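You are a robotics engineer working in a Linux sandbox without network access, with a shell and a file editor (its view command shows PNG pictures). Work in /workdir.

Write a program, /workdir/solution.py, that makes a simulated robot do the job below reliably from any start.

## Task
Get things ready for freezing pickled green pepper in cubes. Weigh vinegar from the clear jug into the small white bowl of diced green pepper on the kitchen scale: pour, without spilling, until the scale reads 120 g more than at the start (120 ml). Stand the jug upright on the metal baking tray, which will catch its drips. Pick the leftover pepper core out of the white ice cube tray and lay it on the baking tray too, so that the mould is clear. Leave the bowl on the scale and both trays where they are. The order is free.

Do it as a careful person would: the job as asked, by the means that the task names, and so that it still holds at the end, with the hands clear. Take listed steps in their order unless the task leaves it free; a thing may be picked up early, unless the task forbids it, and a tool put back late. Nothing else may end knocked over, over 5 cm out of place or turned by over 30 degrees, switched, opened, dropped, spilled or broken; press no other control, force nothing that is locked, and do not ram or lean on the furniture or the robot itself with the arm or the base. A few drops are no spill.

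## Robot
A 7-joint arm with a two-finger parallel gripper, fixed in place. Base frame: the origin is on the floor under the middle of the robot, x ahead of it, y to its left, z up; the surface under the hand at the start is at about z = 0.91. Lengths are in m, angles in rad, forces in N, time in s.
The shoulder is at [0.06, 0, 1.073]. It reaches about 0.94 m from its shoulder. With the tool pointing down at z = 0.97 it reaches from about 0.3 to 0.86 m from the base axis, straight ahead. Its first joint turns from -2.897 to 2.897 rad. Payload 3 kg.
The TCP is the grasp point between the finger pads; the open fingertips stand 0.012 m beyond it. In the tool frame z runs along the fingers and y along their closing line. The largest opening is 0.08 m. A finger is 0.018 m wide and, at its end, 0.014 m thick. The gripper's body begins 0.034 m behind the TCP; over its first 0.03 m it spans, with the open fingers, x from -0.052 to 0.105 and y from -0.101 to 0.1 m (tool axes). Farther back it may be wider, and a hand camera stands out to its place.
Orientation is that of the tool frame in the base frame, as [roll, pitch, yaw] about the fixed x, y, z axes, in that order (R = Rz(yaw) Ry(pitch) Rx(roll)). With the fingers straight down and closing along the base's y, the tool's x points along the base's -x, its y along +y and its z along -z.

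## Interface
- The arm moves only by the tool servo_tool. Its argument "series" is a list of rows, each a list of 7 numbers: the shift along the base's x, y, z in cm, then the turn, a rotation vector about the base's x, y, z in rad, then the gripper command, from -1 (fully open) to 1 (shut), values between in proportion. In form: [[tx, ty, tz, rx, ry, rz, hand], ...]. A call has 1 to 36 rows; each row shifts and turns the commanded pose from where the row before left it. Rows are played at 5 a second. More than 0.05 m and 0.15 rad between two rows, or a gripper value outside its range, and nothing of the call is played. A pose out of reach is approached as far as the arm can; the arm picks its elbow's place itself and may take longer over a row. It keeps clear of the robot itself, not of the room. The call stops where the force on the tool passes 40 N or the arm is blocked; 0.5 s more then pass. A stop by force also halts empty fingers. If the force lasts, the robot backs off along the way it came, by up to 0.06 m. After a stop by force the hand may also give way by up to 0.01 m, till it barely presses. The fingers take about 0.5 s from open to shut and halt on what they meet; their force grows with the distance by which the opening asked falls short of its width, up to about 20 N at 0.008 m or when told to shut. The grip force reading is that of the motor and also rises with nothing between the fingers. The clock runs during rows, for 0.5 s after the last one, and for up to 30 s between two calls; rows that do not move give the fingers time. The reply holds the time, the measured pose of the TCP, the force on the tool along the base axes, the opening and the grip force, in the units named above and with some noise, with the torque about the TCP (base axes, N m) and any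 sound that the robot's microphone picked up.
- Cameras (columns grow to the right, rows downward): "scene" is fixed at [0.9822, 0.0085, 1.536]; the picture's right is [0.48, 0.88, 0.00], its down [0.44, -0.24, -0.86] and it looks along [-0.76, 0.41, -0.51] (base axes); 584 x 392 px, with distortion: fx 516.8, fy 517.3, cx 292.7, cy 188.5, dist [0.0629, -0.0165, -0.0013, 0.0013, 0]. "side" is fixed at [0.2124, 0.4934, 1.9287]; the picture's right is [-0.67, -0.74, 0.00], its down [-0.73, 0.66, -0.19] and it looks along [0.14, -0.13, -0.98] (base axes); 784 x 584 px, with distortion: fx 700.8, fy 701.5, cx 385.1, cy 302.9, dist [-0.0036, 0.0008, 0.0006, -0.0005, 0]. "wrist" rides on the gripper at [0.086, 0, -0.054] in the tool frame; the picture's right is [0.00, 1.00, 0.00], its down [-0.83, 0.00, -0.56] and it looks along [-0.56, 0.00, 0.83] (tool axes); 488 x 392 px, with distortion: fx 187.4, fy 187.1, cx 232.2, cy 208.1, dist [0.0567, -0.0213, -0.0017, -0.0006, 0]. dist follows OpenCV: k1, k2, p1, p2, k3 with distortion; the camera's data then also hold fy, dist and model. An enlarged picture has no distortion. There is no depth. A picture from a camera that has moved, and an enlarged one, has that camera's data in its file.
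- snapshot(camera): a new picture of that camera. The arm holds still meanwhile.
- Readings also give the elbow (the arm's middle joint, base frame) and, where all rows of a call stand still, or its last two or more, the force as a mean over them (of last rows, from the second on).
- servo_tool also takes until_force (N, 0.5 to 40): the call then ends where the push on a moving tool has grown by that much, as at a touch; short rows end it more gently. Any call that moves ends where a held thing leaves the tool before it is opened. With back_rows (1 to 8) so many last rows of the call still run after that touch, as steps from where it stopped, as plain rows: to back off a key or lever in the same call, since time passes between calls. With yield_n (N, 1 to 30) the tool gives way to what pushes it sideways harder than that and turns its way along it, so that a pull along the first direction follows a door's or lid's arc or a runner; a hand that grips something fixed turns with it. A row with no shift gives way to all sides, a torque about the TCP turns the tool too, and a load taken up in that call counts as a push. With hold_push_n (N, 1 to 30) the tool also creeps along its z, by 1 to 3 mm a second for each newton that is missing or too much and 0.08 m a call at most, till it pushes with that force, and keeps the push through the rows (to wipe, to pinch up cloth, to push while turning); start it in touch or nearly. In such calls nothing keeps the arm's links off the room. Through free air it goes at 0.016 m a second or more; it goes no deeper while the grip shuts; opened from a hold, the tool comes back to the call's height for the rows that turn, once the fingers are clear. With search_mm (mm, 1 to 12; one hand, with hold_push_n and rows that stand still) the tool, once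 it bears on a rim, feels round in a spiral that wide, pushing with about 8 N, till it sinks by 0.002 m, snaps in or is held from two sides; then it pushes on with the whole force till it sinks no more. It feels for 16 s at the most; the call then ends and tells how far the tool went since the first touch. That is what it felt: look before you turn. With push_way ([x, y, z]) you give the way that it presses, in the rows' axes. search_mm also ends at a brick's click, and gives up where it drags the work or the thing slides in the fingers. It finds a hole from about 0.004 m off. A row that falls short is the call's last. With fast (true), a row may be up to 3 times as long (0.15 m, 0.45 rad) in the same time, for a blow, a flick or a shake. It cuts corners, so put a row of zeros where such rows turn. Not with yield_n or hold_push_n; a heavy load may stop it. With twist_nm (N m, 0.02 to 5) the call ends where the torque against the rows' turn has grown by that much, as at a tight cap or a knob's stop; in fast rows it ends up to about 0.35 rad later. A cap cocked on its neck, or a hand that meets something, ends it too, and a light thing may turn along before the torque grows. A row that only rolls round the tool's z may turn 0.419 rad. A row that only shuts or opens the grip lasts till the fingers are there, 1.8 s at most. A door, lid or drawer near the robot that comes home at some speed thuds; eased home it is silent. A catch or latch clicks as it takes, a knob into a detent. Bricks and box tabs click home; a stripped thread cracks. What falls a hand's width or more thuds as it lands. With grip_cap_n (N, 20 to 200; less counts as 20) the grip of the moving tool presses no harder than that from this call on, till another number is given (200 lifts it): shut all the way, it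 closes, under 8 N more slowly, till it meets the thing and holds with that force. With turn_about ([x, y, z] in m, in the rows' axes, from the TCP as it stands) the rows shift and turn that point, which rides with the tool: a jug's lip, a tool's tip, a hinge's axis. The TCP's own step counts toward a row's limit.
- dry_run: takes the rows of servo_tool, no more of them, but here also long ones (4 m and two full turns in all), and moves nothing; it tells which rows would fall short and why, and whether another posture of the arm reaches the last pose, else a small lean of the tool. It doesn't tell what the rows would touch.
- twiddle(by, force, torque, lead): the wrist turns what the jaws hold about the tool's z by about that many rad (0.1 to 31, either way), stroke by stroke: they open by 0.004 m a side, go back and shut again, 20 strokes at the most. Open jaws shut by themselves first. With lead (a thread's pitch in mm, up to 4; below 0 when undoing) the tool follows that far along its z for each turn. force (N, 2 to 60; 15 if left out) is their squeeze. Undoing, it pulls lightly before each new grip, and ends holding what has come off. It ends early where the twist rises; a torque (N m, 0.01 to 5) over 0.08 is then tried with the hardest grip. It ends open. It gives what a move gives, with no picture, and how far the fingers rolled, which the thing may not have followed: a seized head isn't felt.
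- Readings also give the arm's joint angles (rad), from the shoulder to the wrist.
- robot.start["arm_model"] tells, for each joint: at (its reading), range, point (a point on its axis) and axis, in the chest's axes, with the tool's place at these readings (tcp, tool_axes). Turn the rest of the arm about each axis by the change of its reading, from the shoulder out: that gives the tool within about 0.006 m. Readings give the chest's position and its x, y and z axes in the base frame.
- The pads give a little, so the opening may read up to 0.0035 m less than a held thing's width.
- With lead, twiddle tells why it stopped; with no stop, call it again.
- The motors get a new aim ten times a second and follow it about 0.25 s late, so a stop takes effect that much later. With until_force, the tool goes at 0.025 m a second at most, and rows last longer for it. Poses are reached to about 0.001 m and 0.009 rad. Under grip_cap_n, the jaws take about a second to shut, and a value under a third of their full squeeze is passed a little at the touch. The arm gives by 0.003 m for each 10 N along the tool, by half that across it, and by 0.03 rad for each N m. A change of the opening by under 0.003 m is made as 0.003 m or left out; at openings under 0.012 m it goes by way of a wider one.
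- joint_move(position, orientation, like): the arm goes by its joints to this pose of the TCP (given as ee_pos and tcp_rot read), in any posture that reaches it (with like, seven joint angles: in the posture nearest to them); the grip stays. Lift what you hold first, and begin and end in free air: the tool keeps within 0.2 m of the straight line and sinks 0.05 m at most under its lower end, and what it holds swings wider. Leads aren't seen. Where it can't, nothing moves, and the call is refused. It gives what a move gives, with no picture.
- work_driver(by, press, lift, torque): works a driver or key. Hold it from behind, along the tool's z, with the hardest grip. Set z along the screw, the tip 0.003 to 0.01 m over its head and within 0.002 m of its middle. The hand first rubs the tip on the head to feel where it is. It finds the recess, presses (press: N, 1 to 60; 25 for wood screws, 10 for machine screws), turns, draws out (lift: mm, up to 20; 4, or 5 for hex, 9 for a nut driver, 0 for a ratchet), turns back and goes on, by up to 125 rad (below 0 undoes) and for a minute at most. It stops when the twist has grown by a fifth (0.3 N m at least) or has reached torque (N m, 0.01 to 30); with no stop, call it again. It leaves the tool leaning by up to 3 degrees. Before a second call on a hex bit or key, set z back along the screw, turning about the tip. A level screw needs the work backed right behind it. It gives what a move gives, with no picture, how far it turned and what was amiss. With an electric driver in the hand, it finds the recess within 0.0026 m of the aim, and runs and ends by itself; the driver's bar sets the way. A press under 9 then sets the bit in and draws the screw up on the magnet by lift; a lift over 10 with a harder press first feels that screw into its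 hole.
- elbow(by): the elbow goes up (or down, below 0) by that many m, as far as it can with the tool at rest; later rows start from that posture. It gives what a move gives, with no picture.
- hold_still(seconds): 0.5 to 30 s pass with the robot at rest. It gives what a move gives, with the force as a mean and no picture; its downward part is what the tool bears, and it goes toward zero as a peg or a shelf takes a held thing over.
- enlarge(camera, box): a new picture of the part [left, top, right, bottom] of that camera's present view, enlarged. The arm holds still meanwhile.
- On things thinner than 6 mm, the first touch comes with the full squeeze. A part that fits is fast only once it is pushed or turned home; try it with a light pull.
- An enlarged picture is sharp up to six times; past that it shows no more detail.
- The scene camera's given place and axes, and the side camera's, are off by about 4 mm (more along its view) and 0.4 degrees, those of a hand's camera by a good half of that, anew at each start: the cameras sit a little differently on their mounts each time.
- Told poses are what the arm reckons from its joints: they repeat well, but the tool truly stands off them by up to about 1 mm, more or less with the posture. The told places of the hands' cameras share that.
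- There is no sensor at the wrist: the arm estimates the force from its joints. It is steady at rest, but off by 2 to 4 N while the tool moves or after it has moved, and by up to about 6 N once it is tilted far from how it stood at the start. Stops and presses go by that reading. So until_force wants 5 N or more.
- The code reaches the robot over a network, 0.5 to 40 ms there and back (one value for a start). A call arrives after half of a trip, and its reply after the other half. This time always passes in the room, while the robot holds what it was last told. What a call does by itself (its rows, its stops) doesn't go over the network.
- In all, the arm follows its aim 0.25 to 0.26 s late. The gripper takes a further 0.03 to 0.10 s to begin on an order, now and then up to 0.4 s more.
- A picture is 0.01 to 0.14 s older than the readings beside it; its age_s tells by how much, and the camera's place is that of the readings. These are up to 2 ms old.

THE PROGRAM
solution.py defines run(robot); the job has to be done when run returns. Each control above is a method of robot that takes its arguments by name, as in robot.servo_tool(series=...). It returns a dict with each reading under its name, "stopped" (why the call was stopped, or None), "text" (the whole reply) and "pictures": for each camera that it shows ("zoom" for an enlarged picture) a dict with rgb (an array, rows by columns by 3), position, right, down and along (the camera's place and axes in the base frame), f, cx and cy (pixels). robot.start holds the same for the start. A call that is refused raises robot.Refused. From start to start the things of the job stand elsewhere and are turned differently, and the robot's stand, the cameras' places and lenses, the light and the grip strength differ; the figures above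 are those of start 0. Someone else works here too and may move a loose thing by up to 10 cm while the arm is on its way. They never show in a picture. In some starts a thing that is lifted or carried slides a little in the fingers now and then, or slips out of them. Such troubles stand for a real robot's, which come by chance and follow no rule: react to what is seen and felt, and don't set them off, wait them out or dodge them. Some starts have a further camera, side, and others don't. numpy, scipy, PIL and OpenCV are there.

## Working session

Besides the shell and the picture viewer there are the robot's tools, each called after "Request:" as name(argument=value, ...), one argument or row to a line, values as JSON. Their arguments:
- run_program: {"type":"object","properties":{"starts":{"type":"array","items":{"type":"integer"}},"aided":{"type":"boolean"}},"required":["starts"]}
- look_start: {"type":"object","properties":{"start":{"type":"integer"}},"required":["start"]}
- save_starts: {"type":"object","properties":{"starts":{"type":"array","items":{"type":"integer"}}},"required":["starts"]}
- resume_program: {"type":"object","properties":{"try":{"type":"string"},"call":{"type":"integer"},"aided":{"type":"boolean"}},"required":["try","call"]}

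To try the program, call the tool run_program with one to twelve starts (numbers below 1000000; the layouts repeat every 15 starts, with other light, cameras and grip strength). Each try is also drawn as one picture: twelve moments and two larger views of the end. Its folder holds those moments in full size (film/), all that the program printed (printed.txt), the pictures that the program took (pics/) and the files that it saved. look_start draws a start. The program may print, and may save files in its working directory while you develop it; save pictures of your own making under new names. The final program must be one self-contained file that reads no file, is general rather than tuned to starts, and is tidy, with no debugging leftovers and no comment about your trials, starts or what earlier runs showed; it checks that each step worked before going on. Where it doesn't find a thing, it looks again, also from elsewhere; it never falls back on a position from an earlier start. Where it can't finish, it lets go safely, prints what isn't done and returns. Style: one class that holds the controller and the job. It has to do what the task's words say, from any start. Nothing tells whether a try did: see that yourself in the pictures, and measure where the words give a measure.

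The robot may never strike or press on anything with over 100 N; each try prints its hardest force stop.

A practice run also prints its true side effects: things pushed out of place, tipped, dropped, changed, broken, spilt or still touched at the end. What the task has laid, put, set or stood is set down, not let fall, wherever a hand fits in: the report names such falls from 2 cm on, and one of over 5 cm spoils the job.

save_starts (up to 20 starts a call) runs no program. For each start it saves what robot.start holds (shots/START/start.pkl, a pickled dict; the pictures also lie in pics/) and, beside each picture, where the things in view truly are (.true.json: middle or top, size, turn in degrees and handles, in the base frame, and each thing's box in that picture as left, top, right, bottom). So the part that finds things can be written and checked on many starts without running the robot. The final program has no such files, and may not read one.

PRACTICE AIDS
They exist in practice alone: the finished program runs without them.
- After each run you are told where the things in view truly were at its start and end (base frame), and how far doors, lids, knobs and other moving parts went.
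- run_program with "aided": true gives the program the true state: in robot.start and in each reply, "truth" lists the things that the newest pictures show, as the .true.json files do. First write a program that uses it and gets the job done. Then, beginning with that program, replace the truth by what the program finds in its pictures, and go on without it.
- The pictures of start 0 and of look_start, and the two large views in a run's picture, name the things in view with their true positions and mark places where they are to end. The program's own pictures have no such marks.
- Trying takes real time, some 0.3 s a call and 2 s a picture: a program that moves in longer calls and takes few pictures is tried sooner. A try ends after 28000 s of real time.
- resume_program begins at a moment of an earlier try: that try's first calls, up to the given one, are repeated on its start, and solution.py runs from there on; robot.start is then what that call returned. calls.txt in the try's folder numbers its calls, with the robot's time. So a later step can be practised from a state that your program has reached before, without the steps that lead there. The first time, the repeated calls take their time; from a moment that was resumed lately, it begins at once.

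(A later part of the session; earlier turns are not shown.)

```bash
cd /workdir; cat > ov.py <<'E'
import pickle,json,numpy as np,cv2,sys,os
for s in range(20):
    d=pickle.load(open(f'shots/{s}/start.pkl','rb'))
    print('==',s,d['ee_pos'],d['tcp_rot'],d['chest position'],{c:(p['rgb'].shape[:2],np.round(p['position'],2).tolist(),round(p['f'])) for c,p in d['pictures'].items()})
    th={}
    for c in d['pictures']:
        for t in json.load(open(f'shots/{s}/pics/000_{c}.true.json'))['things']: th[t['name']]=t
    for n,t in th.items(): print('   ',n,{k:v for k,v in t.items() if k not in('name','box')})
E
python3 ov.py
```

```text
== 0 [0.4343, 0.063, 1.291] [3.141, 0.0, 3.141] [-0.0001, 0.0001, 1.0731] {'scene': ((392, 584), [0.98, 0.01, 1.54], 517), 'wrist': ((392, 488), [0.35, 0.06, 1.34], 187), 'side': ((584, 784), [0.21, 0.49, 1.93], 701)}
    measuring jug {'centre': [0.576, 0.4, 0.982], 'size': [0.173, 0.12, 0.145], 'yaw': -140.0, 'tilt': 0, 'foot_top_z': [0.91, 1.055], 'handles': [[0.514, 0.349, 0.99]]}
    small white bowl {'centre': [0.422, 0.653, 0.961], 'size': [0.16, 0.16, 0.066], 'yaw': 135.0, 'tilt': 0, 'foot_top_z': [0.928, 0.994]}
    tray {'top': [0.315, 0.27, 0.914], 'size': [0.265, 0.175], 'yaw': 39.0}
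    red pepper core {'centre': [0.148, 0.489, 0.958], 'size': [0.059, 0.042, 0.035], 'yaw': -140.0, 'tilt': 21, 'foot_top_z': [0.931, 0.985]}
    baking tray {'centre': [0.315, 0.27, 0.919], 'size': [0.3, 0.21, 0.018], 'yaw': 39.0, 'tilt': 0, 'foot_top_z': [0.91, 0.928]}
== 1 [0.2499, 0.4606, 1.2574] [3.141, 0.0, -3.142] [-0.0, -0.0001, 1.0731] {'scene': ((392, 584), [1.12, -0.15, 1.88], 539), 'wrist': ((392, 488), [0.16, 0.46, 1.31], 187), 'side': ((584, 784), [0.4, 0.09, 1.92], 674)}
    measuring jug {'centre': [0.552, 0.332, 0.982], 'size': [0.173, 0.12, 0.145], 'yaw': -43.0, 'tilt': 0, 'foot_top_z': [0.91, 1.055], 'handles': [[0.611, 0.277, 0.99]]}
    small white bowl {'centre': [0.421, 0.577, 0.961], 'size': [0.16, 0.16, 0.066], 'yaw': 135.0, 'tilt': 0, 'foot_top_z': [0.928, 0.994]}
    tray {'top': [0.356, 0.222, 0.914], 'size': [0.265, 0.175], 'yaw': -32.0}
    red pepper core {'centre': [0.147, 0.414, 0.958], 'size': [0.059, 0.042, 0.035], 'yaw': -140.0, 'tilt': 21, 'foot_top_z': [0.931, 0.985]}
    ice cube tray {'centre': [0.167, 0.407, 0.926], 'size': [0.27, 0.105, 0.032], 'yaw': -135.0, 'tilt': 0, 'foot_top_z': [0.91, 0.942]}
    kitchen scale tare button {'centre': [0.385, 0.463, 0.929], 'handles': [[0.385, 0.463, 0.931]], 'moves': 'slides', 'axis': [0.0, 0.0, -1.0], 'now': -0.0, 'shut_open': [0.0, 0.002]}
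    green pepper chunk {'centre': [0.449, 0.592, 0.935], 'size': [0.017, 0.021, 0.007], 'yaw': 23.0, 'tilt': 0, 'foot_top_z': [0.932, 0.939]}
    kitchen scale {'centre': [0.407, 0.563, 0.919], 'size': [0.17, 0.22, 0.018], 'yaw': -45.0, 'tilt': 0, 'foot_top_z': [0.91, 0.928]}
    baking tray {'centre': [0.356, 0.222, 0.919], 'size': [0.3, 0.21, 0.018], 'yaw': -32.0, 'tilt': 0, 'foot_top_z': [0.91, 0.928]}
== 2 [0.3847, 0.4065, 1.267] [-3.141, 0.0, 3.14] [-0.0, -0.0001, 1.0729] {'scene': ((392, 584), [0.81, -0.33, 1.98], 539), 'wrist': ((392, 488), [0.3, 0.41, 1.32], 187), 'side': ((584, 784), [0.54, 0.44, 1.94], 583)}
    measuring jug {'centre': [0.57, 0.424, 0.982], 'size': [0.173, 0.12, 0.145], 'yaw': -4.0, 'tilt': 0, 'foot_top_z': [0.91, 1.055], 'handles': [[0.65, 0.418, 0.99]]}
    small white bowl {'centre': [0.45, 0.676, 0.961], 'size': [0.16, 0.16, 0.066], 'yaw': 135.0, 'tilt': 0, 'foot_top_z': [0.928, 0.994]}
    tray {'top': [0.414, 0.218, 0.916], 'size': [0.265, 0.175], 'yaw': -59.0}
    red pepper core {'centre': [0.176, 0.513, 0.958], 'size': [0.059, 0.042, 0.035], 'yaw': -140.0, 'tilt': 21, 'foot_top_z': [0.931, 0.985]}
    kitchen scale tare button {'centre': [0.414, 0.562, 0.929], 'handles': [[0.414, 0.562, 0.931]], 'moves': 'slides', 'axis': [0.0, 0.0, -1.0], 'now': -0.0, 'shut_open': [0.0, 0.002]}
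    baking tray {'centre': [0.414, 0.218, 0.921], 'size': [0.3, 0.21, 0.018], 'yaw': -59.0, 'tilt': 1, 'foot_top_z': [0.91, 0.932]}
    ice cube tray {'centre': [0.195, 0.506, 0.926], 'size': [0.27, 0.105, 0.032], 'yaw': -135.0, 'tilt': 0, 'foot_top_z': [0.91, 0.942]}
    dish soap flip lid {'centre': [0.76, 0.477, 1.129], 'handles': [[0.747, 0.465, 1.124]], 'moves': 'turns', 'axis': [-0.71, 0.71, 0.0], 'pivot': [0.771, 0.488, 1.124], 'now': -0.0, 'shut_open': [0.0, 150.0]}
    green pepper chunk {'centre': [0.477, 0.691, 0.935], 'size': [0.017, 0.021, 0.007], 'yaw': 23.0, 'tilt': 0, 'foot_top_z': [0.932, 0.939]}
    kitchen scale {'centre': [0.436, 0.662, 0.919], 'size': [0.17, 0.22, 0.018], 'yaw': -45.0, 'tilt': 0, 'foot_top_z': [0.91, 0.928]}
== 3 [0.1945, 0.4611, 1.2772] [3.14, 0.0, -3.141] [0.0002, -0.0001, 1.0732] {'scene': ((392, 584), [0.54, -0.13, 1.71], 467), 'wrist': ((392, 488), [0.11, 0.46, 1.33], 187), 'side': ((584, 784), [0.59, 0.46, 1.9], 543)}
    measuring jug {'centre': [0.575, 0.439, 0.982], 'size': [0.173, 0.12, 0.145], 'yaw': 137.0, 'tilt': 0, 'foot_top_z': [0.91, 1.055], 'handles': [[0.516, 0.494, 0.99]]}
    small white bowl {'centre': [0.421, 0.654, 0.961], 'size': [0.16, 0.16, 0.066], 'yaw': 135.0, 'tilt': 0, 'foot_top_z': [0.928, 0.994]}
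    tray {'top': [0.315, 0.318, 0.914], 'size': [0.265, 0.175], 'yaw': 53.0}
    red pepper core {'centre': [0.147, 0.491, 0.958], 'size': [0.059, 0.042, 0.035], 'yaw': -140.0, 'tilt': 21, 'foot_top_z': [0.931, 0.985]}
    ice cube tray {'centre': [0.166, 0.484, 0.926], 'size': [0.27, 0.105, 0.032], 'yaw': -135.0, 'tilt': 0, 'foot_top_z': [0.91, 0.942]}
    kitchen scale tare button {'centre': [0.385, 0.54, 0.929], 'handles': [[0.385, 0.54, 0.931]], 'moves': 'slides', 'axis': [0.0, 0.0, -1.0], 'now': -0.0, 'shut_open': [0.0, 0.002]}
    baking tray {'centre': [0.315, 0.318, 0.919], 'size': [0.3, 0.21, 0.018], 'yaw': 53.0, 'tilt': 0, 'foot_top_z': [0.91, 0.928]}
    green pepper chunk {'centre': [0.395, 0.67, 0.935], 'size': [0.019, 0.017, 0.006], 'yaw': 152.0, 'tilt': 0, 'foot_top_z': [0.932, 0.938]}
== 4 [0.2138, 0.3808, 1.235] [-3.141, 0.0, 3.14] [0.0001, 0.0001, 1.073] {'scene': ((392, 584), [0.62, -0.32, 1.67], 428), 'wrist': ((392, 488), [0.13, 0.38, 1.29], 187), 'side': ((584, 784), [0.28, 0.49, 2.31], 797)}
    measuring jug {'centre': [0.606, 0.324, 0.982], 'size': [0.173, 0.12, 0.145], 'yaw': -81.0, 'tilt': 0, 'foot_top_z': [0.91, 1.055], 'handles': [[0.618, 0.244, 0.99]]}
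    small white bowl {'centre': [0.429, 0.584, 0.961], 'size': [0.16, 0.16, 0.066], 'yaw': 135.0, 'tilt': 0, 'foot_top_z': [0.928, 0.994]}
    tray {'top': [0.363, 0.153, 0.914], 'size': [0.265, 0.175], 'yaw': -44.0}
    red pepper core {'centre': [0.154, 0.421, 0.958], 'size': [0.059, 0.042, 0.035], 'yaw': -140.0, 'tilt': 21, 'foot_top_z': [0.931, 0.985]}
    ice cube tray {'centre': [0.174, 0.414, 0.926], 'size': [0.27, 0.105, 0.032], 'yaw': -135.0, 'tilt': 0, 'foot_top_z': [0.91, 0.942]}
    kitchen scale tare button {'centre': [0.392, 0.47, 0.929], 'handles': [[0.392, 0.47, 0.931]], 'moves': 'slides', 'axis': [0.0, 0.0, -1.0], 'now': -0.0, 'shut_open': [0.0, 0.002]}
    green pepper chunk {'centre': [0.456, 0.599, 0.935], 'size': [0.017, 0.021, 0.007], 'yaw': 23.0, 'tilt': 0, 'foot_top_z': [0.932, 0.939]}
    kitchen scale {'centre': [0.414, 0.57, 0.919], 'size': [0.17, 0.22, 0.018], 'yaw': -45.0, 'tilt': 0, 'foot_top_z': [0.91, 0.928]}
    baking tray {'centre': [0.363, 0.153, 0.919], 'size': [0.3, 0.21, 0.018], 'yaw': -44.0, 'tilt': 0, 'foot_top_z': [0.91, 0.928]}
== 5 [0.4604, 0.0262, 1.2334] [-3.141, 0.0, -3.142] [-0.0, -0.0, 1.0729] {'scene': ((392, 584), [-0.13, 0.48, 1.77], 497), 'wrist': ((392, 488), [0.38, 0.03, 1.29], 187), 'side': ((584, 784), [0.54, 0.35, 1.94], 612)}
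    measuring jug {'centre': [0.51, 0.377, 0.982], 'size': [0.173, 0.12, 0.145], 'yaw': -70.0, 'tilt': 0, 'foot_top_z': [0.91, 1.055], 'handles': [[0.538, 0.301, 0.99]]}
    small white bowl {'centre': [0.436, 0.591, 0.961], 'size': [0.16, 0.16, 0.066], 'yaw': 135.0, 'tilt': 0, 'foot_top_z': [0.928, 0.994]}
    tray {'top': [0.348, 0.206, 0.914], 'size': [0.265, 0.175], 'yaw': 144.0}
    red pepper core {'centre': [0.162, 0.428, 0.958], 'size': [0.059, 0.042, 0.035], 'yaw': -140.0, 'tilt': 21, 'foot_top_z': [0.931, 0.985]}
    baking tray {'centre': [0.348, 0.206, 0.919], 'size': [0.3, 0.21, 0.018], 'yaw': 144.0, 'tilt': 0, 'foot_top_z': [0.91, 0.928]}
== 6 [0.2267, 0.3183, 1.2273] [3.141, 0.0, -3.142] [0.0001, 0.0, 1.0731] {'scene': ((392, 584), [1.0, -0.09, 2.01], 539), 'wrist': ((392, 488), [0.14, 0.32, 1.28], 187), 'side': ((584, 784), [0.5, 0.5, 1.92], 590)}
    measuring jug {'centre': [0.556, 0.308, 0.982], 'size': [0.173, 0.12, 0.145], 'yaw': 138.0, 'tilt': 0, 'foot_top_z': [0.91, 1.055], 'handles': [[0.496, 0.361, 0.99]]}
    small white bowl {'centre': [0.374, 0.6, 0.961], 'size': [0.16, 0.16, 0.066], 'yaw': 135.0, 'tilt': 0, 'foot_top_z': [0.928, 0.994]}
    tray {'top': [0.328, 0.195, 0.914], 'size': [0.265, 0.175], 'yaw': 133.0}
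    red pepper core {'centre': [0.1, 0.437, 0.958], 'size': [0.059, 0.042, 0.035], 'yaw': -140.0, 'tilt': 21, 'foot_top_z': [0.931, 0.985]}
    ice cube tray {'centre': [0.12, 0.43, 0.926], 'size': [0.27, 0.105, 0.032], 'yaw': -135.0, 'tilt': 0, 'foot_top_z': [0.91, 0.942]}
    baking tray {'centre': [0.328, 0.195, 0.919], 'size': [0.3, 0.21, 0.018], 'yaw': 133.0, 'tilt': 0, 'foot_top_z': [0.91, 0.928]}
    kitchen scale tare button {'centre': [0.338, 0.486, 0.929], 'handles': [[0.338, 0.486, 0.931]], 'moves': 'slides', 'axis': [0.0, 0.0, -1.0], 'now': -0.0, 'shut_open': [0.0, 0.002]}
    green pepper chunk {'centre': [0.349, 0.617, 0.935], 'size': [0.019, 0.017, 0.006], 'yaw': 152.0, 'tilt': 0, 'foot_top_z': [0.932, 0.938]}
    kitchen scale {'centre': [0.36, 0.586, 0.919], 'size': [0.17, 0.22, 0.018], 'yaw': -45.0, 'tilt': 0, 'foot_top_z': [0.91, 0.928]}
== 7 [0.4392, 0.2052, 1.282] [3.141, 0.0, -3.142] [-0.0003, -0.0001, 1.0729] {'scene': ((392, 584), [1.12, -0.15, 1.82], 539), 'wrist': ((392, 488), [0.35, 0.21, 1.34], 187), 'side': ((584, 784), [0.2, 0.45, 1.93], 677)}
    measuring jug {'centre': [0.547, 0.401, 0.982], 'size': [0.173, 0.12, 0.145], 'yaw': 87.0, 'tilt': 0, 'foot_top_z': [0.91, 1.055], 'handles': [[0.552, 0.482, 0.99]]}
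    small white bowl {'centre': [0.429, 0.646, 0.961], 'size': [0.16, 0.16, 0.066], 'yaw': 135.0, 'tilt': 0, 'foot_top_z': [0.928, 0.994]}
    tray {'top': [0.351, 0.272, 0.914], 'size': [0.265, 0.175], 'yaw': 135.0}
    red pepper core {'centre': [0.155, 0.483, 0.958], 'size': [0.059, 0.042, 0.035], 'yaw': -140.0, 'tilt': 21, 'foot_top_z': [0.931, 0.985]}
    baking tray {'centre': [0.351, 0.272, 0.919], 'size': [0.3, 0.21, 0.018], 'yaw': 135.0, 'tilt': 0, 'foot_top_z': [0.91, 0.928]}
    dish soap flip lid {'centre': [0.739, 0.448, 1.129], 'handles': [[0.727, 0.436, 1.124]], 'moves': 'turns', 'axis': [-0.71, 0.71, 0.0], 'pivot': [0.751, 0.459, 1.124], 'now': -0.0, 'shut_open': [0.0, 150.0]}
== 8 [0.0922, 0.3673, 1.3027] [-3.14, 0.0, 3.14] [0.0002, 0.0001, 1.0729] {'scene': ((392, 584), [0.85, 0.21, 1.79], 396), 'wrist': ((392, 488), [0.01, 0.37, 1.36], 187), 'side': ((584, 784), [0.1, 0.08, 2.24], 797)}
    measuring jug {'centre': [0.553, 0.351, 0.982], 'size': [0.173, 0.12, 0.145], 'yaw': 148.0, 'tilt': 0, 'foot_top_z': [0.91, 1.055], 'handles': [[0.484, 0.393, 0.99]]}
    small white bowl {'centre': [0.477, 0.562, 0.961], 'size': [0.16, 0.16, 0.066], 'yaw': 135.0, 'tilt': 0, 'foot_top_z': [0.928, 0.994]}
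    tray {'top': [0.4, 0.187, 0.914], 'size': [0.265, 0.175], 'yaw': 135.0}
    red pepper core {'centre': [0.203, 0.399, 0.958], 'size': [0.059, 0.042, 0.035], 'yaw': -140.0, 'tilt': 21, 'foot_top_z': [0.931, 0.985]}
    freezer door {'centre': [-0.198, 0.62, 1.265], 'handles': [[-0.092, 0.403, 1.324]], 'moves': 'turns', 'axis': [0.0, 0.0, -1.0], 'pivot': [-0.391, 0.801, 1.265], 'now': 0.0, 'shut_open': [0.0, 112.0]}
    ice cube tray {'centre': [0.223, 0.392, 0.926], 'size': [0.27, 0.105, 0.032], 'yaw': -135.0, 'tilt': 0, 'foot_top_z': [0.91, 0.942]}
== 9 [0.391, -0.2272, 1.2827] [3.142, -0.002, 3.14] [0.0, -0.0, 1.0731] {'scene': ((392, 584), [0.05, -0.98, 1.57], 469), 'wrist': ((392, 488), [0.3, -0.23, 1.34], 187), 'side': ((584, 784), [0.22, -0.46, 1.95], 648)}
    measuring jug {'centre': [0.317, -0.564, 0.982], 'size': [0.173, 0.12, 0.145], 'yaw': 47.0, 'tilt': 0, 'foot_top_z': [0.91, 1.055], 'handles': [[0.372, -0.505, 0.99]]}
    small white bowl {'centre': [0.601, -0.403, 0.961], 'size': [0.16, 0.16, 0.066], 'yaw': 45.0, 'tilt': 0, 'foot_top_z': [0.928, 0.994]}
    tray {'top': [0.164, -0.301, 0.914], 'size': [0.265, 0.175], 'yaw': 60.0}
    red pepper core {'centre': [0.438, -0.129, 0.958], 'size': [0.059, 0.042, 0.035], 'yaw': 130.0, 'tilt': 21, 'foot_top_z': [0.931, 0.985]}
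    ice cube tray {'centre': [0.431, -0.149, 0.926], 'size': [0.27, 0.105, 0.032], 'yaw': 135.0, 'tilt': 0, 'foot_top_z': [0.91, 0.942]}
    kitchen scale tare button {'centre': [0.487, -0.367, 0.929], 'handles': [[0.487, -0.367, 0.931]], 'moves': 'slides', 'axis': [0.0, 0.0, -1.0], 'now': -0.0, 'shut_open': [0.0, 0.002]}
    green pepper chunk {'centre': [0.584, -0.428, 0.935], 'size': [0.019, 0.02, 0.006], 'yaw': -127.0, 'tilt': 0, 'foot_top_z': [0.932, 0.938]}
    baking tray {'centre': [0.164, -0.301, 0.919], 'size': [0.3, 0.21, 0.018], 'yaw': 60.0, 'tilt': 0, 'foot_top_z': [0.91, 0.928]}
    kitchen scale {'centre': [0.587, -0.389, 0.919], 'size': [0.17, 0.22, 0.018], 'yaw': -135.0, 'tilt': 0, 'foot_top_z': [0.91, 0.928]}
== 10 [0.4658, -0.0598, 1.2952] [-3.141, -0.002, 3.141] [-0.0001, -0.0, 1.0728] {'scene': ((392, 584), [-0.11, -0.82, 1.79], 539), 'wrist': ((392, 488), [0.38, -0.06, 1.35], 187), 'side': ((584, 784), [0.51, -0.13, 1.95], 639)}
    measuring jug {'centre': [0.688, -0.112, 0.982], 'size': [0.173, 0.12, 0.145], 'yaw': 5.0, 'tilt': 0, 'foot_top_z': [0.91, 1.055], 'handles': [[0.768, -0.105, 0.99]]}
    small white bowl {'centre': [0.732, 0.11, 0.961], 'size': [0.16, 0.16, 0.066], 'yaw': 90.0, 'tilt': 0, 'foot_top_z': [0.928, 0.994]}
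    tray {'top': [0.398, -0.179, 0.914], 'size': [0.265, 0.175], 'yaw': -10.0}
    red pepper core {'centre': [0.423, 0.188, 0.958], 'size': [0.059, 0.042, 0.035], 'yaw': 175.0, 'tilt': 21, 'foot_top_z': [0.931, 0.985]}
    baking tray {'centre': [0.398, -0.179, 0.919], 'size': [0.3, 0.21, 0.018], 'yaw': -10.0, 'tilt': 0, 'foot_top_z': [0.91, 0.928]}
    kitchen scale tare button {'centre': [0.626, 0.055, 0.929], 'handles': [[0.626, 0.055, 0.931]], 'moves': 'slides', 'axis': [0.0, 0.0, -1.0], 'now': -0.0, 'shut_open': [0.0, 0.002]}
    dish soap flip lid {'centre': [0.812, -0.25, 1.129], 'handles': [[0.795, -0.25, 1.124]], 'moves': 'turns', 'axis': [0.0, 1.0, 0.0], 'pivot': [0.828, -0.25, 1.124], 'now': -0.0, 'shut_open': [0.0, 150.0]}
    ice cube tray {'centre': [0.432, 0.17, 0.926], 'size': [0.27, 0.105, 0.032], 'yaw': -180.0, 'tilt': 0, 'foot_top_z': [0.91, 0.942]}
== 11 [0.4607, 0.1336, 1.263] [-3.14, 0.0, -3.14] [0.0001, -0.0, 1.073] {'scene': ((392, 584), [0.44, -0.46, 1.8], 436), 'wrist': ((392, 488), [0.38, 0.13, 1.32], 187), 'side': ((584, 784), [0.73, 0.15, 1.89], 588)}
    measuring jug {'centre': [0.634, -0.084, 0.982], 'size': [0.173, 0.12, 0.145], 'yaw': 110.0, 'tilt': 0, 'foot_top_z': [0.91, 1.055], 'handles': [[0.606, -0.009, 0.99]]}
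    small white bowl {'centre': [0.703, 0.16, 0.961], 'size': [0.16, 0.16, 0.066], 'yaw': 90.0, 'tilt': 0, 'foot_top_z': [0.928, 0.994]}
    tray {'top': [0.384, -0.082, 0.914], 'size': [0.265, 0.175], 'yaw': 109.0}
    red pepper core {'centre': [0.394, 0.238, 0.958], 'size': [0.059, 0.042, 0.035], 'yaw': 175.0, 'tilt': 21, 'foot_top_z': [0.931, 0.985]}
    ice cube tray {'centre': [0.403, 0.22, 0.926], 'size': [0.27, 0.105, 0.032], 'yaw': -180.0, 'tilt': 0, 'foot_top_z': [0.91, 0.942]}
    kitchen scale tare button {'centre': [0.597, 0.105, 0.929], 'handles': [[0.597, 0.105, 0.931]], 'moves': 'slides', 'axis': [0.0, 0.0, -1.0], 'now': -0.0, 'shut_open': [0.0, 0.002]}
    green pepper chunk {'centre': [0.733, 0.151, 0.935], 'size': [0.017, 0.021, 0.007], 'yaw': -22.0, 'tilt': 0, 'foot_top_z': [0.932, 0.939]}
    kitchen scale {'centre': [0.683, 0.16, 0.919], 'size': [0.17, 0.22, 0.018], 'yaw': -90.0, 'tilt': 0, 'foot_top_z': [0.91, 0.928]}
    baking tray {'centre': [0.384, -0.082, 0.919], 'size': [0.3, 0.21, 0.018], 'yaw': 109.0, 'tilt': 0, 'foot_top_z': [0.91, 0.928]}
== 12 [0.4823, 0.2201, 1.293] [-3.141, 0.0, 3.142] [0.0002, -0.0, 1.073] {'scene': ((392, 584), [0.94, -0.19, 1.56], 449), 'wrist': ((392, 488), [0.4, 0.22, 1.35], 187), 'side': ((584, 784), [0.43, 0.59, 1.95], 674)}
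    measuring jug {'centre': [0.677, 0.342, 0.982], 'size': [0.173, 0.12, 0.145], 'yaw': -161.0, 'tilt': 0, 'foot_top_z': [0.91, 1.055], 'handles': [[0.601, 0.317, 0.99]]}
    small white bowl {'centre': [0.477, 0.633, 0.961], 'size': [0.16, 0.16, 0.066], 'yaw': 135.0, 'tilt': 0, 'foot_top_z': [0.928, 0.994]}
    tray {'top': [0.431, 0.18, 0.914], 'size': [0.265, 0.175], 'yaw': -124.0}
    red pepper core {'centre': [0.203, 0.47, 0.958], 'size': [0.059, 0.042, 0.035], 'yaw': -140.0, 'tilt': 21, 'foot_top_z': [0.931, 0.985]}
    baking tray {'centre': [0.431, 0.18, 0.919], 'size': [0.3, 0.21, 0.018], 'yaw': -124.0, 'tilt': 0, 'foot_top_z': [0.91, 0.928]}
    dish soap flip lid {'centre': [0.788, 0.435, 1.129], 'handles': [[0.776, 0.422, 1.124]], 'moves': 'turns', 'axis': [-0.71, 0.71, 0.0], 'pivot': [0.799, 0.446, 1.124], 'now': -0.0, 'shut_open': [0.0, 150.0]}
== 13 [0.0874, 0.3848, 1.2528] [-3.141, 0.0, -3.142] [-0.0001, -0.0001, 1.073] {'scene': ((392, 584), [0.97, 0.05, 1.62], 447), 'wrist': ((392, 488), [0.0, 0.38, 1.31], 187), 'side': ((584, 784), [0.42, 0.25, 1.95], 674)}
    measuring jug {'centre': [0.596, 0.296, 0.982], 'size': [0.173, 0.12, 0.145], 'yaw': -148.0, 'tilt': 0, 'foot_top_z': [0.91, 1.055], 'handles': [[0.529, 0.253, 0.99]]}
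    small white bowl {'centre': [0.472, 0.557, 0.961], 'size': [0.16, 0.16, 0.066], 'yaw': 135.0, 'tilt': 0, 'foot_top_z': [0.928, 0.994]}
    tray {'top': [0.395, 0.182, 0.914], 'size': [0.265, 0.175], 'yaw': 135.0}
    red pepper core {'centre': [0.198, 0.394, 0.958], 'size': [0.059, 0.042, 0.035], 'yaw': -140.0, 'tilt': 21, 'foot_top_z': [0.931, 0.985]}
    ice cube tray {'centre': [0.218, 0.387, 0.926], 'size': [0.27, 0.105, 0.032], 'yaw': -135.0, 'tilt': 0, 'foot_top_z': [0.91, 0.942]}
    freezer door {'centre': [-0.198, 0.62, 1.265], 'handles': [[-0.092, 0.403, 1.324]], 'moves': 'turns', 'axis': [0.0, 0.0, -1.0], 'pivot': [-0.391, 0.801, 1.265], 'now': 0.0, 'shut_open': [0.0, 112.0]}
== 14 [0.023, 0.4774, 1.3334] [-3.141, 0.0, 3.14] [0.0002, 0.0001, 1.073] {'scene': ((392, 584), [0.83, 0.49, 1.67], 434), 'wrist': ((392, 488), [-0.06, 0.48, 1.39], 187), 'side': ((584, 784), [0.34, 0.78, 1.92], 585)}
    measuring jug {'centre': [0.278, 0.71, 0.982], 'size': [0.173, 0.12, 0.145], 'yaw': 80.0, 'tilt': 0, 'foot_top_z': [0.91, 1.055], 'handles': [[0.291, 0.79, 0.99]]}
    small white bowl {'centre': [0.09, 0.778, 0.961], 'size': [0.16, 0.16, 0.066], 'yaw': 180.0, 'tilt': 0, 'foot_top_z': [0.928, 0.994]}
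    tray {'top': [0.3, 0.458, 0.914], 'size': [0.265, 0.175], 'yaw': 180.0}
    red pepper core {'centre': [0.012, 0.469, 0.958], 'size': [0.059, 0.042, 0.035], 'yaw': -95.0, 'tilt': 21, 'foot_top_z': [0.931, 0.985]}
    ice cube tray {'centre': [0.03, 0.478, 0.926], 'size': [0.27, 0.105, 0.032], 'yaw': -90.0, 'tilt': 0, 'foot_top_z': [0.91, 0.942]}
== 15 [0.0119, 0.3361, 1.2458] [3.14, 0.002, -3.14] [0.0, 0.0001, 1.073] {'scene': ((392, 584), [0.48, -0.34, 2.03], 539), 'wrist': ((392, 488), [-0.07, 0.34, 1.3], 187), 'side': ((584, 784), [0.35, 0.64, 1.9], 614)}
    measuring jug {'centre': [0.576, 0.4, 0.982], 'size': [0.173, 0.12, 0.145], 'yaw': -140.0, 'tilt': 0, 'foot_top_z': [0.91, 1.055], 'handles': [[0.514, 0.349, 0.99]]}
    small white bowl {'centre': [0.422, 0.653, 0.961], 'size': [0.16, 0.16, 0.066], 'yaw': 135.0, 'tilt': 0, 'foot_top_z': [0.928, 0.994]}
    tray {'top': [0.315, 0.27, 0.914], 'size': [0.265, 0.175], 'yaw': 39.0}
    red pepper core {'centre': [0.148, 0.489, 0.958], 'size': [0.059, 0.042, 0.035], 'yaw': -140.0, 'tilt': 21, 'foot_top_z': [0.931, 0.985]}
    ice cube tray {'centre': [0.168, 0.483, 0.926], 'size': [0.27, 0.105, 0.032], 'yaw': -135.0, 'tilt': 0, 'foot_top_z': [0.91, 0.942]}
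    freezer door {'centre': [-0.233, 0.655, 1.265], 'handles': [[-0.127, 0.438, 1.324]], 'moves': 'turns', 'axis': [0.0, 0.0, -1.0], 'pivot': [-0.426, 0.837, 1.265], 'now': 0.0, 'shut_open': [0.0, 112.0]}
== 16 [0.3908, 0.3602, 1.3039] [3.14, 0.0, 3.14] [-0.0, -0.0, 1.0731] {'scene': ((392, 584), [0.57, -0.3, 1.62], 445), 'wrist': ((392, 488), [0.3, 0.36, 1.36], 187), 'side': ((584, 784), [0.28, 0.21, 2.3], 797)}
    measuring jug {'centre': [0.552, 0.332, 0.982], 'size': [0.173, 0.12, 0.145], 'yaw': -42.0, 'tilt': 0, 'foot_top_z': [0.91, 1.055], 'handles': [[0.611, 0.277, 0.99]]}
    small white bowl {'centre': [0.421, 0.577, 0.961], 'size': [0.16, 0.16, 0.066], 'yaw': 135.0, 'tilt': 0, 'foot_top_z': [0.928, 0.994]}
    tray {'top': [0.356, 0.222, 0.914], 'size': [0.265, 0.175], 'yaw': -32.0}
    red pepper core {'centre': [0.147, 0.414, 0.958], 'size': [0.059, 0.042, 0.035], 'yaw': -140.0, 'tilt': 21, 'foot_top_z': [0.931, 0.985]}
    dish soap flip lid {'centre': [0.732, 0.379, 1.129], 'handles': [[0.72, 0.367, 1.124]], 'moves': 'turns', 'axis': [-0.71, 0.71, 0.0], 'pivot': [0.744, 0.39, 1.124], 'now': -0.0, 'shut_open': [0.0, 150.0]}
    kitchen scale tare button {'centre': [0.385, 0.463, 0.929], 'handles': [[0.385, 0.463, 0.931]], 'moves': 'slides', 'axis': [0.0, 0.0, -1.0], 'now': -0.0, 'shut_open': [0.0, 0.002]}
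    green pepper chunk {'centre': [0.449, 0.592, 0.935], 'size': [0.017, 0.021, 0.007], 'yaw': 23.0, 'tilt': 0, 'foot_top_z': [0.932, 0.939]}
    baking tray {'centre': [0.356, 0.222, 0.919], 'size': [0.3, 0.21, 0.018], 'yaw': -32.0, 'tilt': 0, 'foot_top_z': [0.91, 0.928]}
    kitchen scale {'centre': [0.407, 0.563, 0.919], 'size': [0.17, 0.22, 0.018], 'yaw': -45.0, 'tilt': 0, 'foot_top_z': [0.91, 0.928]}
    ice cube tray {'centre': [0.167, 0.407, 0.926], 'size': [0.27, 0.105, 0.032], 'yaw': -135.0, 'tilt': 0, 'foot_top_z': [0.91, 0.942]}
== 17 [0.4036, 0.376, 1.2841] [3.142, 0.002, -3.141] [0.0001, 0.0001, 1.073] {'scene': ((392, 584), [-0.0, 0.68, 1.79], 501), 'wrist': ((392, 488), [0.32, 0.38, 1.34], 187), 'side': ((584, 784), [0.47, 0.37, 2.31], 797)}
    measuring jug {'centre': [0.57, 0.424, 0.982], 'size': [0.173, 0.12, 0.145], 'yaw': -4.0, 'tilt': 0, 'foot_top_z': [0.91, 1.055], 'handles': [[0.65, 0.418, 0.99]]}
    small white bowl {'centre': [0.45, 0.676, 0.961], 'size': [0.16, 0.16, 0.066], 'yaw': 135.0, 'tilt': 0, 'foot_top_z': [0.928, 0.994]}
    tray {'top': [0.414, 0.218, 0.916], 'size': [0.265, 0.175], 'yaw': -59.0}
    red pepper core {'centre': [0.176, 0.513, 0.958], 'size': [0.059, 0.042, 0.035], 'yaw': -140.0, 'tilt': 21, 'foot_top_z': [0.931, 0.985]}
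    baking tray {'centre': [0.414, 0.218, 0.921], 'size': [0.3, 0.21, 0.018], 'yaw': -59.0, 'tilt': 1, 'foot_top_z': [0.91, 0.932]}
    kitchen scale tare button {'centre': [0.414, 0.562, 0.929], 'handles': [[0.414, 0.562, 0.931]], 'moves': 'slides', 'axis': [0.0, 0.0, -1.0], 'now': -0.0, 'shut_open': [0.0, 0.002]}
    dish soap flip lid {'centre': [0.76, 0.477, 1.129], 'handles': [[0.747, 0.465, 1.124]], 'moves': 'turns', 'axis': [-0.71, 0.71, 0.0], 'pivot': [0.771, 0.488, 1.124], 'now': -0.0, 'shut_open': [0.0, 150.0]}
    ice cube tray {'centre': [0.195, 0.506, 0.926], 'size': [0.27, 0.105, 0.032], 'yaw': -135.0, 'tilt': 0, 'foot_top_z': [0.91, 0.942]}
    green pepper chunk {'centre': [0.448, 0.645, 0.935], 'size': [0.018, 0.019, 0.006], 'yaw': -94.0, 'tilt': 0, 'foot_top_z': [0.932, 0.938]}
== 18 [0.4094, 0.2599, 1.2409] [-3.142, 0.0, 3.142] [0.0, -0.0, 1.073] {'scene': ((392, 584), [-0.38, 0.31, 2.04], 539), 'wrist': ((392, 488), [0.32, 0.26, 1.29], 187), 'side': ((584, 784), [0.23, 0.47, 1.93], 720)}
    measuring jug {'centre': [0.575, 0.439, 0.982], 'size': [0.173, 0.12, 0.145], 'yaw': 137.0, 'tilt': 0, 'foot_top_z': [0.91, 1.055], 'handles': [[0.516, 0.494, 0.99]]}
    small white bowl {'centre': [0.421, 0.654, 0.961], 'size': [0.16, 0.16, 0.066], 'yaw': 135.0, 'tilt': 0, 'foot_top_z': [0.928, 0.994]}
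    tray {'top': [0.315, 0.318, 0.914], 'size': [0.265, 0.175], 'yaw': 53.0}
    red pepper core {'centre': [0.147, 0.491, 0.958], 'size': [0.059, 0.042, 0.035], 'yaw': -140.0, 'tilt': 21, 'foot_top_z': [0.931, 0.985]}
    baking tray {'centre': [0.315, 0.318, 0.919], 'size': [0.3, 0.21, 0.018], 'yaw': 53.0, 'tilt': 0, 'foot_top_z': [0.91, 0.928]}
    dish soap flip lid {'centre': [0.732, 0.456, 1.129], 'handles': [[0.719, 0.444, 1.124]], 'moves': 'turns', 'axis': [-0.71, 0.71, 0.0], 'pivot': [0.743, 0.467, 1.124], 'now': -0.0, 'shut_open': [0.0, 150.0]}
    kitchen scale tare button {'centre': [0.385, 0.54, 0.929], 'handles': [[0.385, 0.54, 0.931]], 'moves': 'slides', 'axis': [0.0, 0.0, -1.0], 'now': -0.0, 'shut_open': [0.0, 0.002]}
    dish soap {'centre': [0.732, 0.456, 1.016], 'size': [0.078, 0.05, 0.213], 'yaw': -45.0, 'tilt': 0, 'foot_top_z': [0.91, 1.123]}
== 19 [0.4298, 0.2616, 1.2958] [-3.14, 0.0, -3.14] [0.0001, -0.0, 1.0732] {'scene': ((392, 584), [0.97, -0.06, 1.61], 456), 'wrist': ((392, 488), [0.34, 0.26, 1.35], 187), 'side': ((584, 784), [0.18, 0.51, 1.93], 750)}
    measuring jug {'centre': [0.606, 0.324, 0.982], 'size': [0.173, 0.12, 0.145], 'yaw': -81.0, 'tilt': 0, 'foot_top_z': [0.91, 1.055], 'handles': [[0.618, 0.244, 0.99]]}
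    small white bowl {'centre': [0.429, 0.584, 0.961], 'size': [0.16, 0.16, 0.066], 'yaw': 135.0, 'tilt': 0, 'foot_top_z': [0.928, 0.994]}
    tray {'top': [0.363, 0.153, 0.914], 'size': [0.265, 0.175], 'yaw': -44.0}
    red pepper core {'centre': [0.154, 0.421, 0.958], 'size': [0.059, 0.042, 0.035], 'yaw': -140.0, 'tilt': 21, 'foot_top_z': [0.931, 0.985]}
    dish soap flip lid {'centre': [0.739, 0.386, 1.129], 'handles': [[0.727, 0.374, 1.124]], 'moves': 'turns', 'axis': [-0.71, 0.71, 0.0], 'pivot': [0.751, 0.397, 1.124], 'now': -0.0, 'shut_open': [0.0, 150.0]}
    baking tray {'centre': [0.363, 0.153, 0.919], 'size': [0.3, 0.21, 0.018], 'yaw': -44.0, 'tilt': 0, 'foot_top_z': [0.91, 0.928]}
    kitchen scale tare button {'centre': [0.392, 0.47, 0.929], 'handles': [[0.392, 0.47, 0.931]], 'moves': 'slides', 'axis': [0.0, 0.0, -1.0], 'now': -0.0, 'shut_open': [0.0, 0.002]}
    dish soap {'centre': [0.74, 0.386, 1.016], 'size': [0.078, 0.05, 0.213], 'yaw': -45.0, 'tilt': 0, 'foot_top_z': [0.91, 1.123]}
```

```bash
cd /workdir; mkdir -p v; cat > mont.py <<'E'
import cv2,numpy as np,sys
def mont(files,cols,w,out,labels=None):
    ims=[]
    for i,f in enumerate(files):
        im=cv2.imread(f) if isinstance(f,str) else f
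        h=int(im.shape[0]*w/im.shape[1]); im=cv2.resize(im,(w,h),interpolation=cv2.INTER_AREA if w<im.shape[1] else cv2.INTER_CUBIC)
        cv2.putText(im,str(labels[i] if labels else i),(5,18),0,0.6,(0,255,255),2)
        ims.append(im)
    H=max(i.shape[0] for i in ims)
    ims=[np.pad(i,((0,H-i.shape[0]),(0,0),(0,0))) for i in ims]
    while len(ims)%cols: ims.append(np.zeros_like(ims[0]))
    cv2.imwrite(out,np.vstack([np.hstack(ims[i:i+cols]) for i in range(0,len(ims),cols)]))
if __name__=='__main__':
    mont(sys.argv[4:],int(sys.argv[2]),int(sys.argv[3]),sys.argv[1],[f.split('/')[-1][:-4] for f in sys.argv[4:]])
E
python3 -c "
from mont import mont
for c in ['scene','side','wrist']:
    mont([f'shots/{s}/pics/000_{c}.png' for s in range(16)],4,480,f'v/{c}.png')
"
```

```text
(no output)
```

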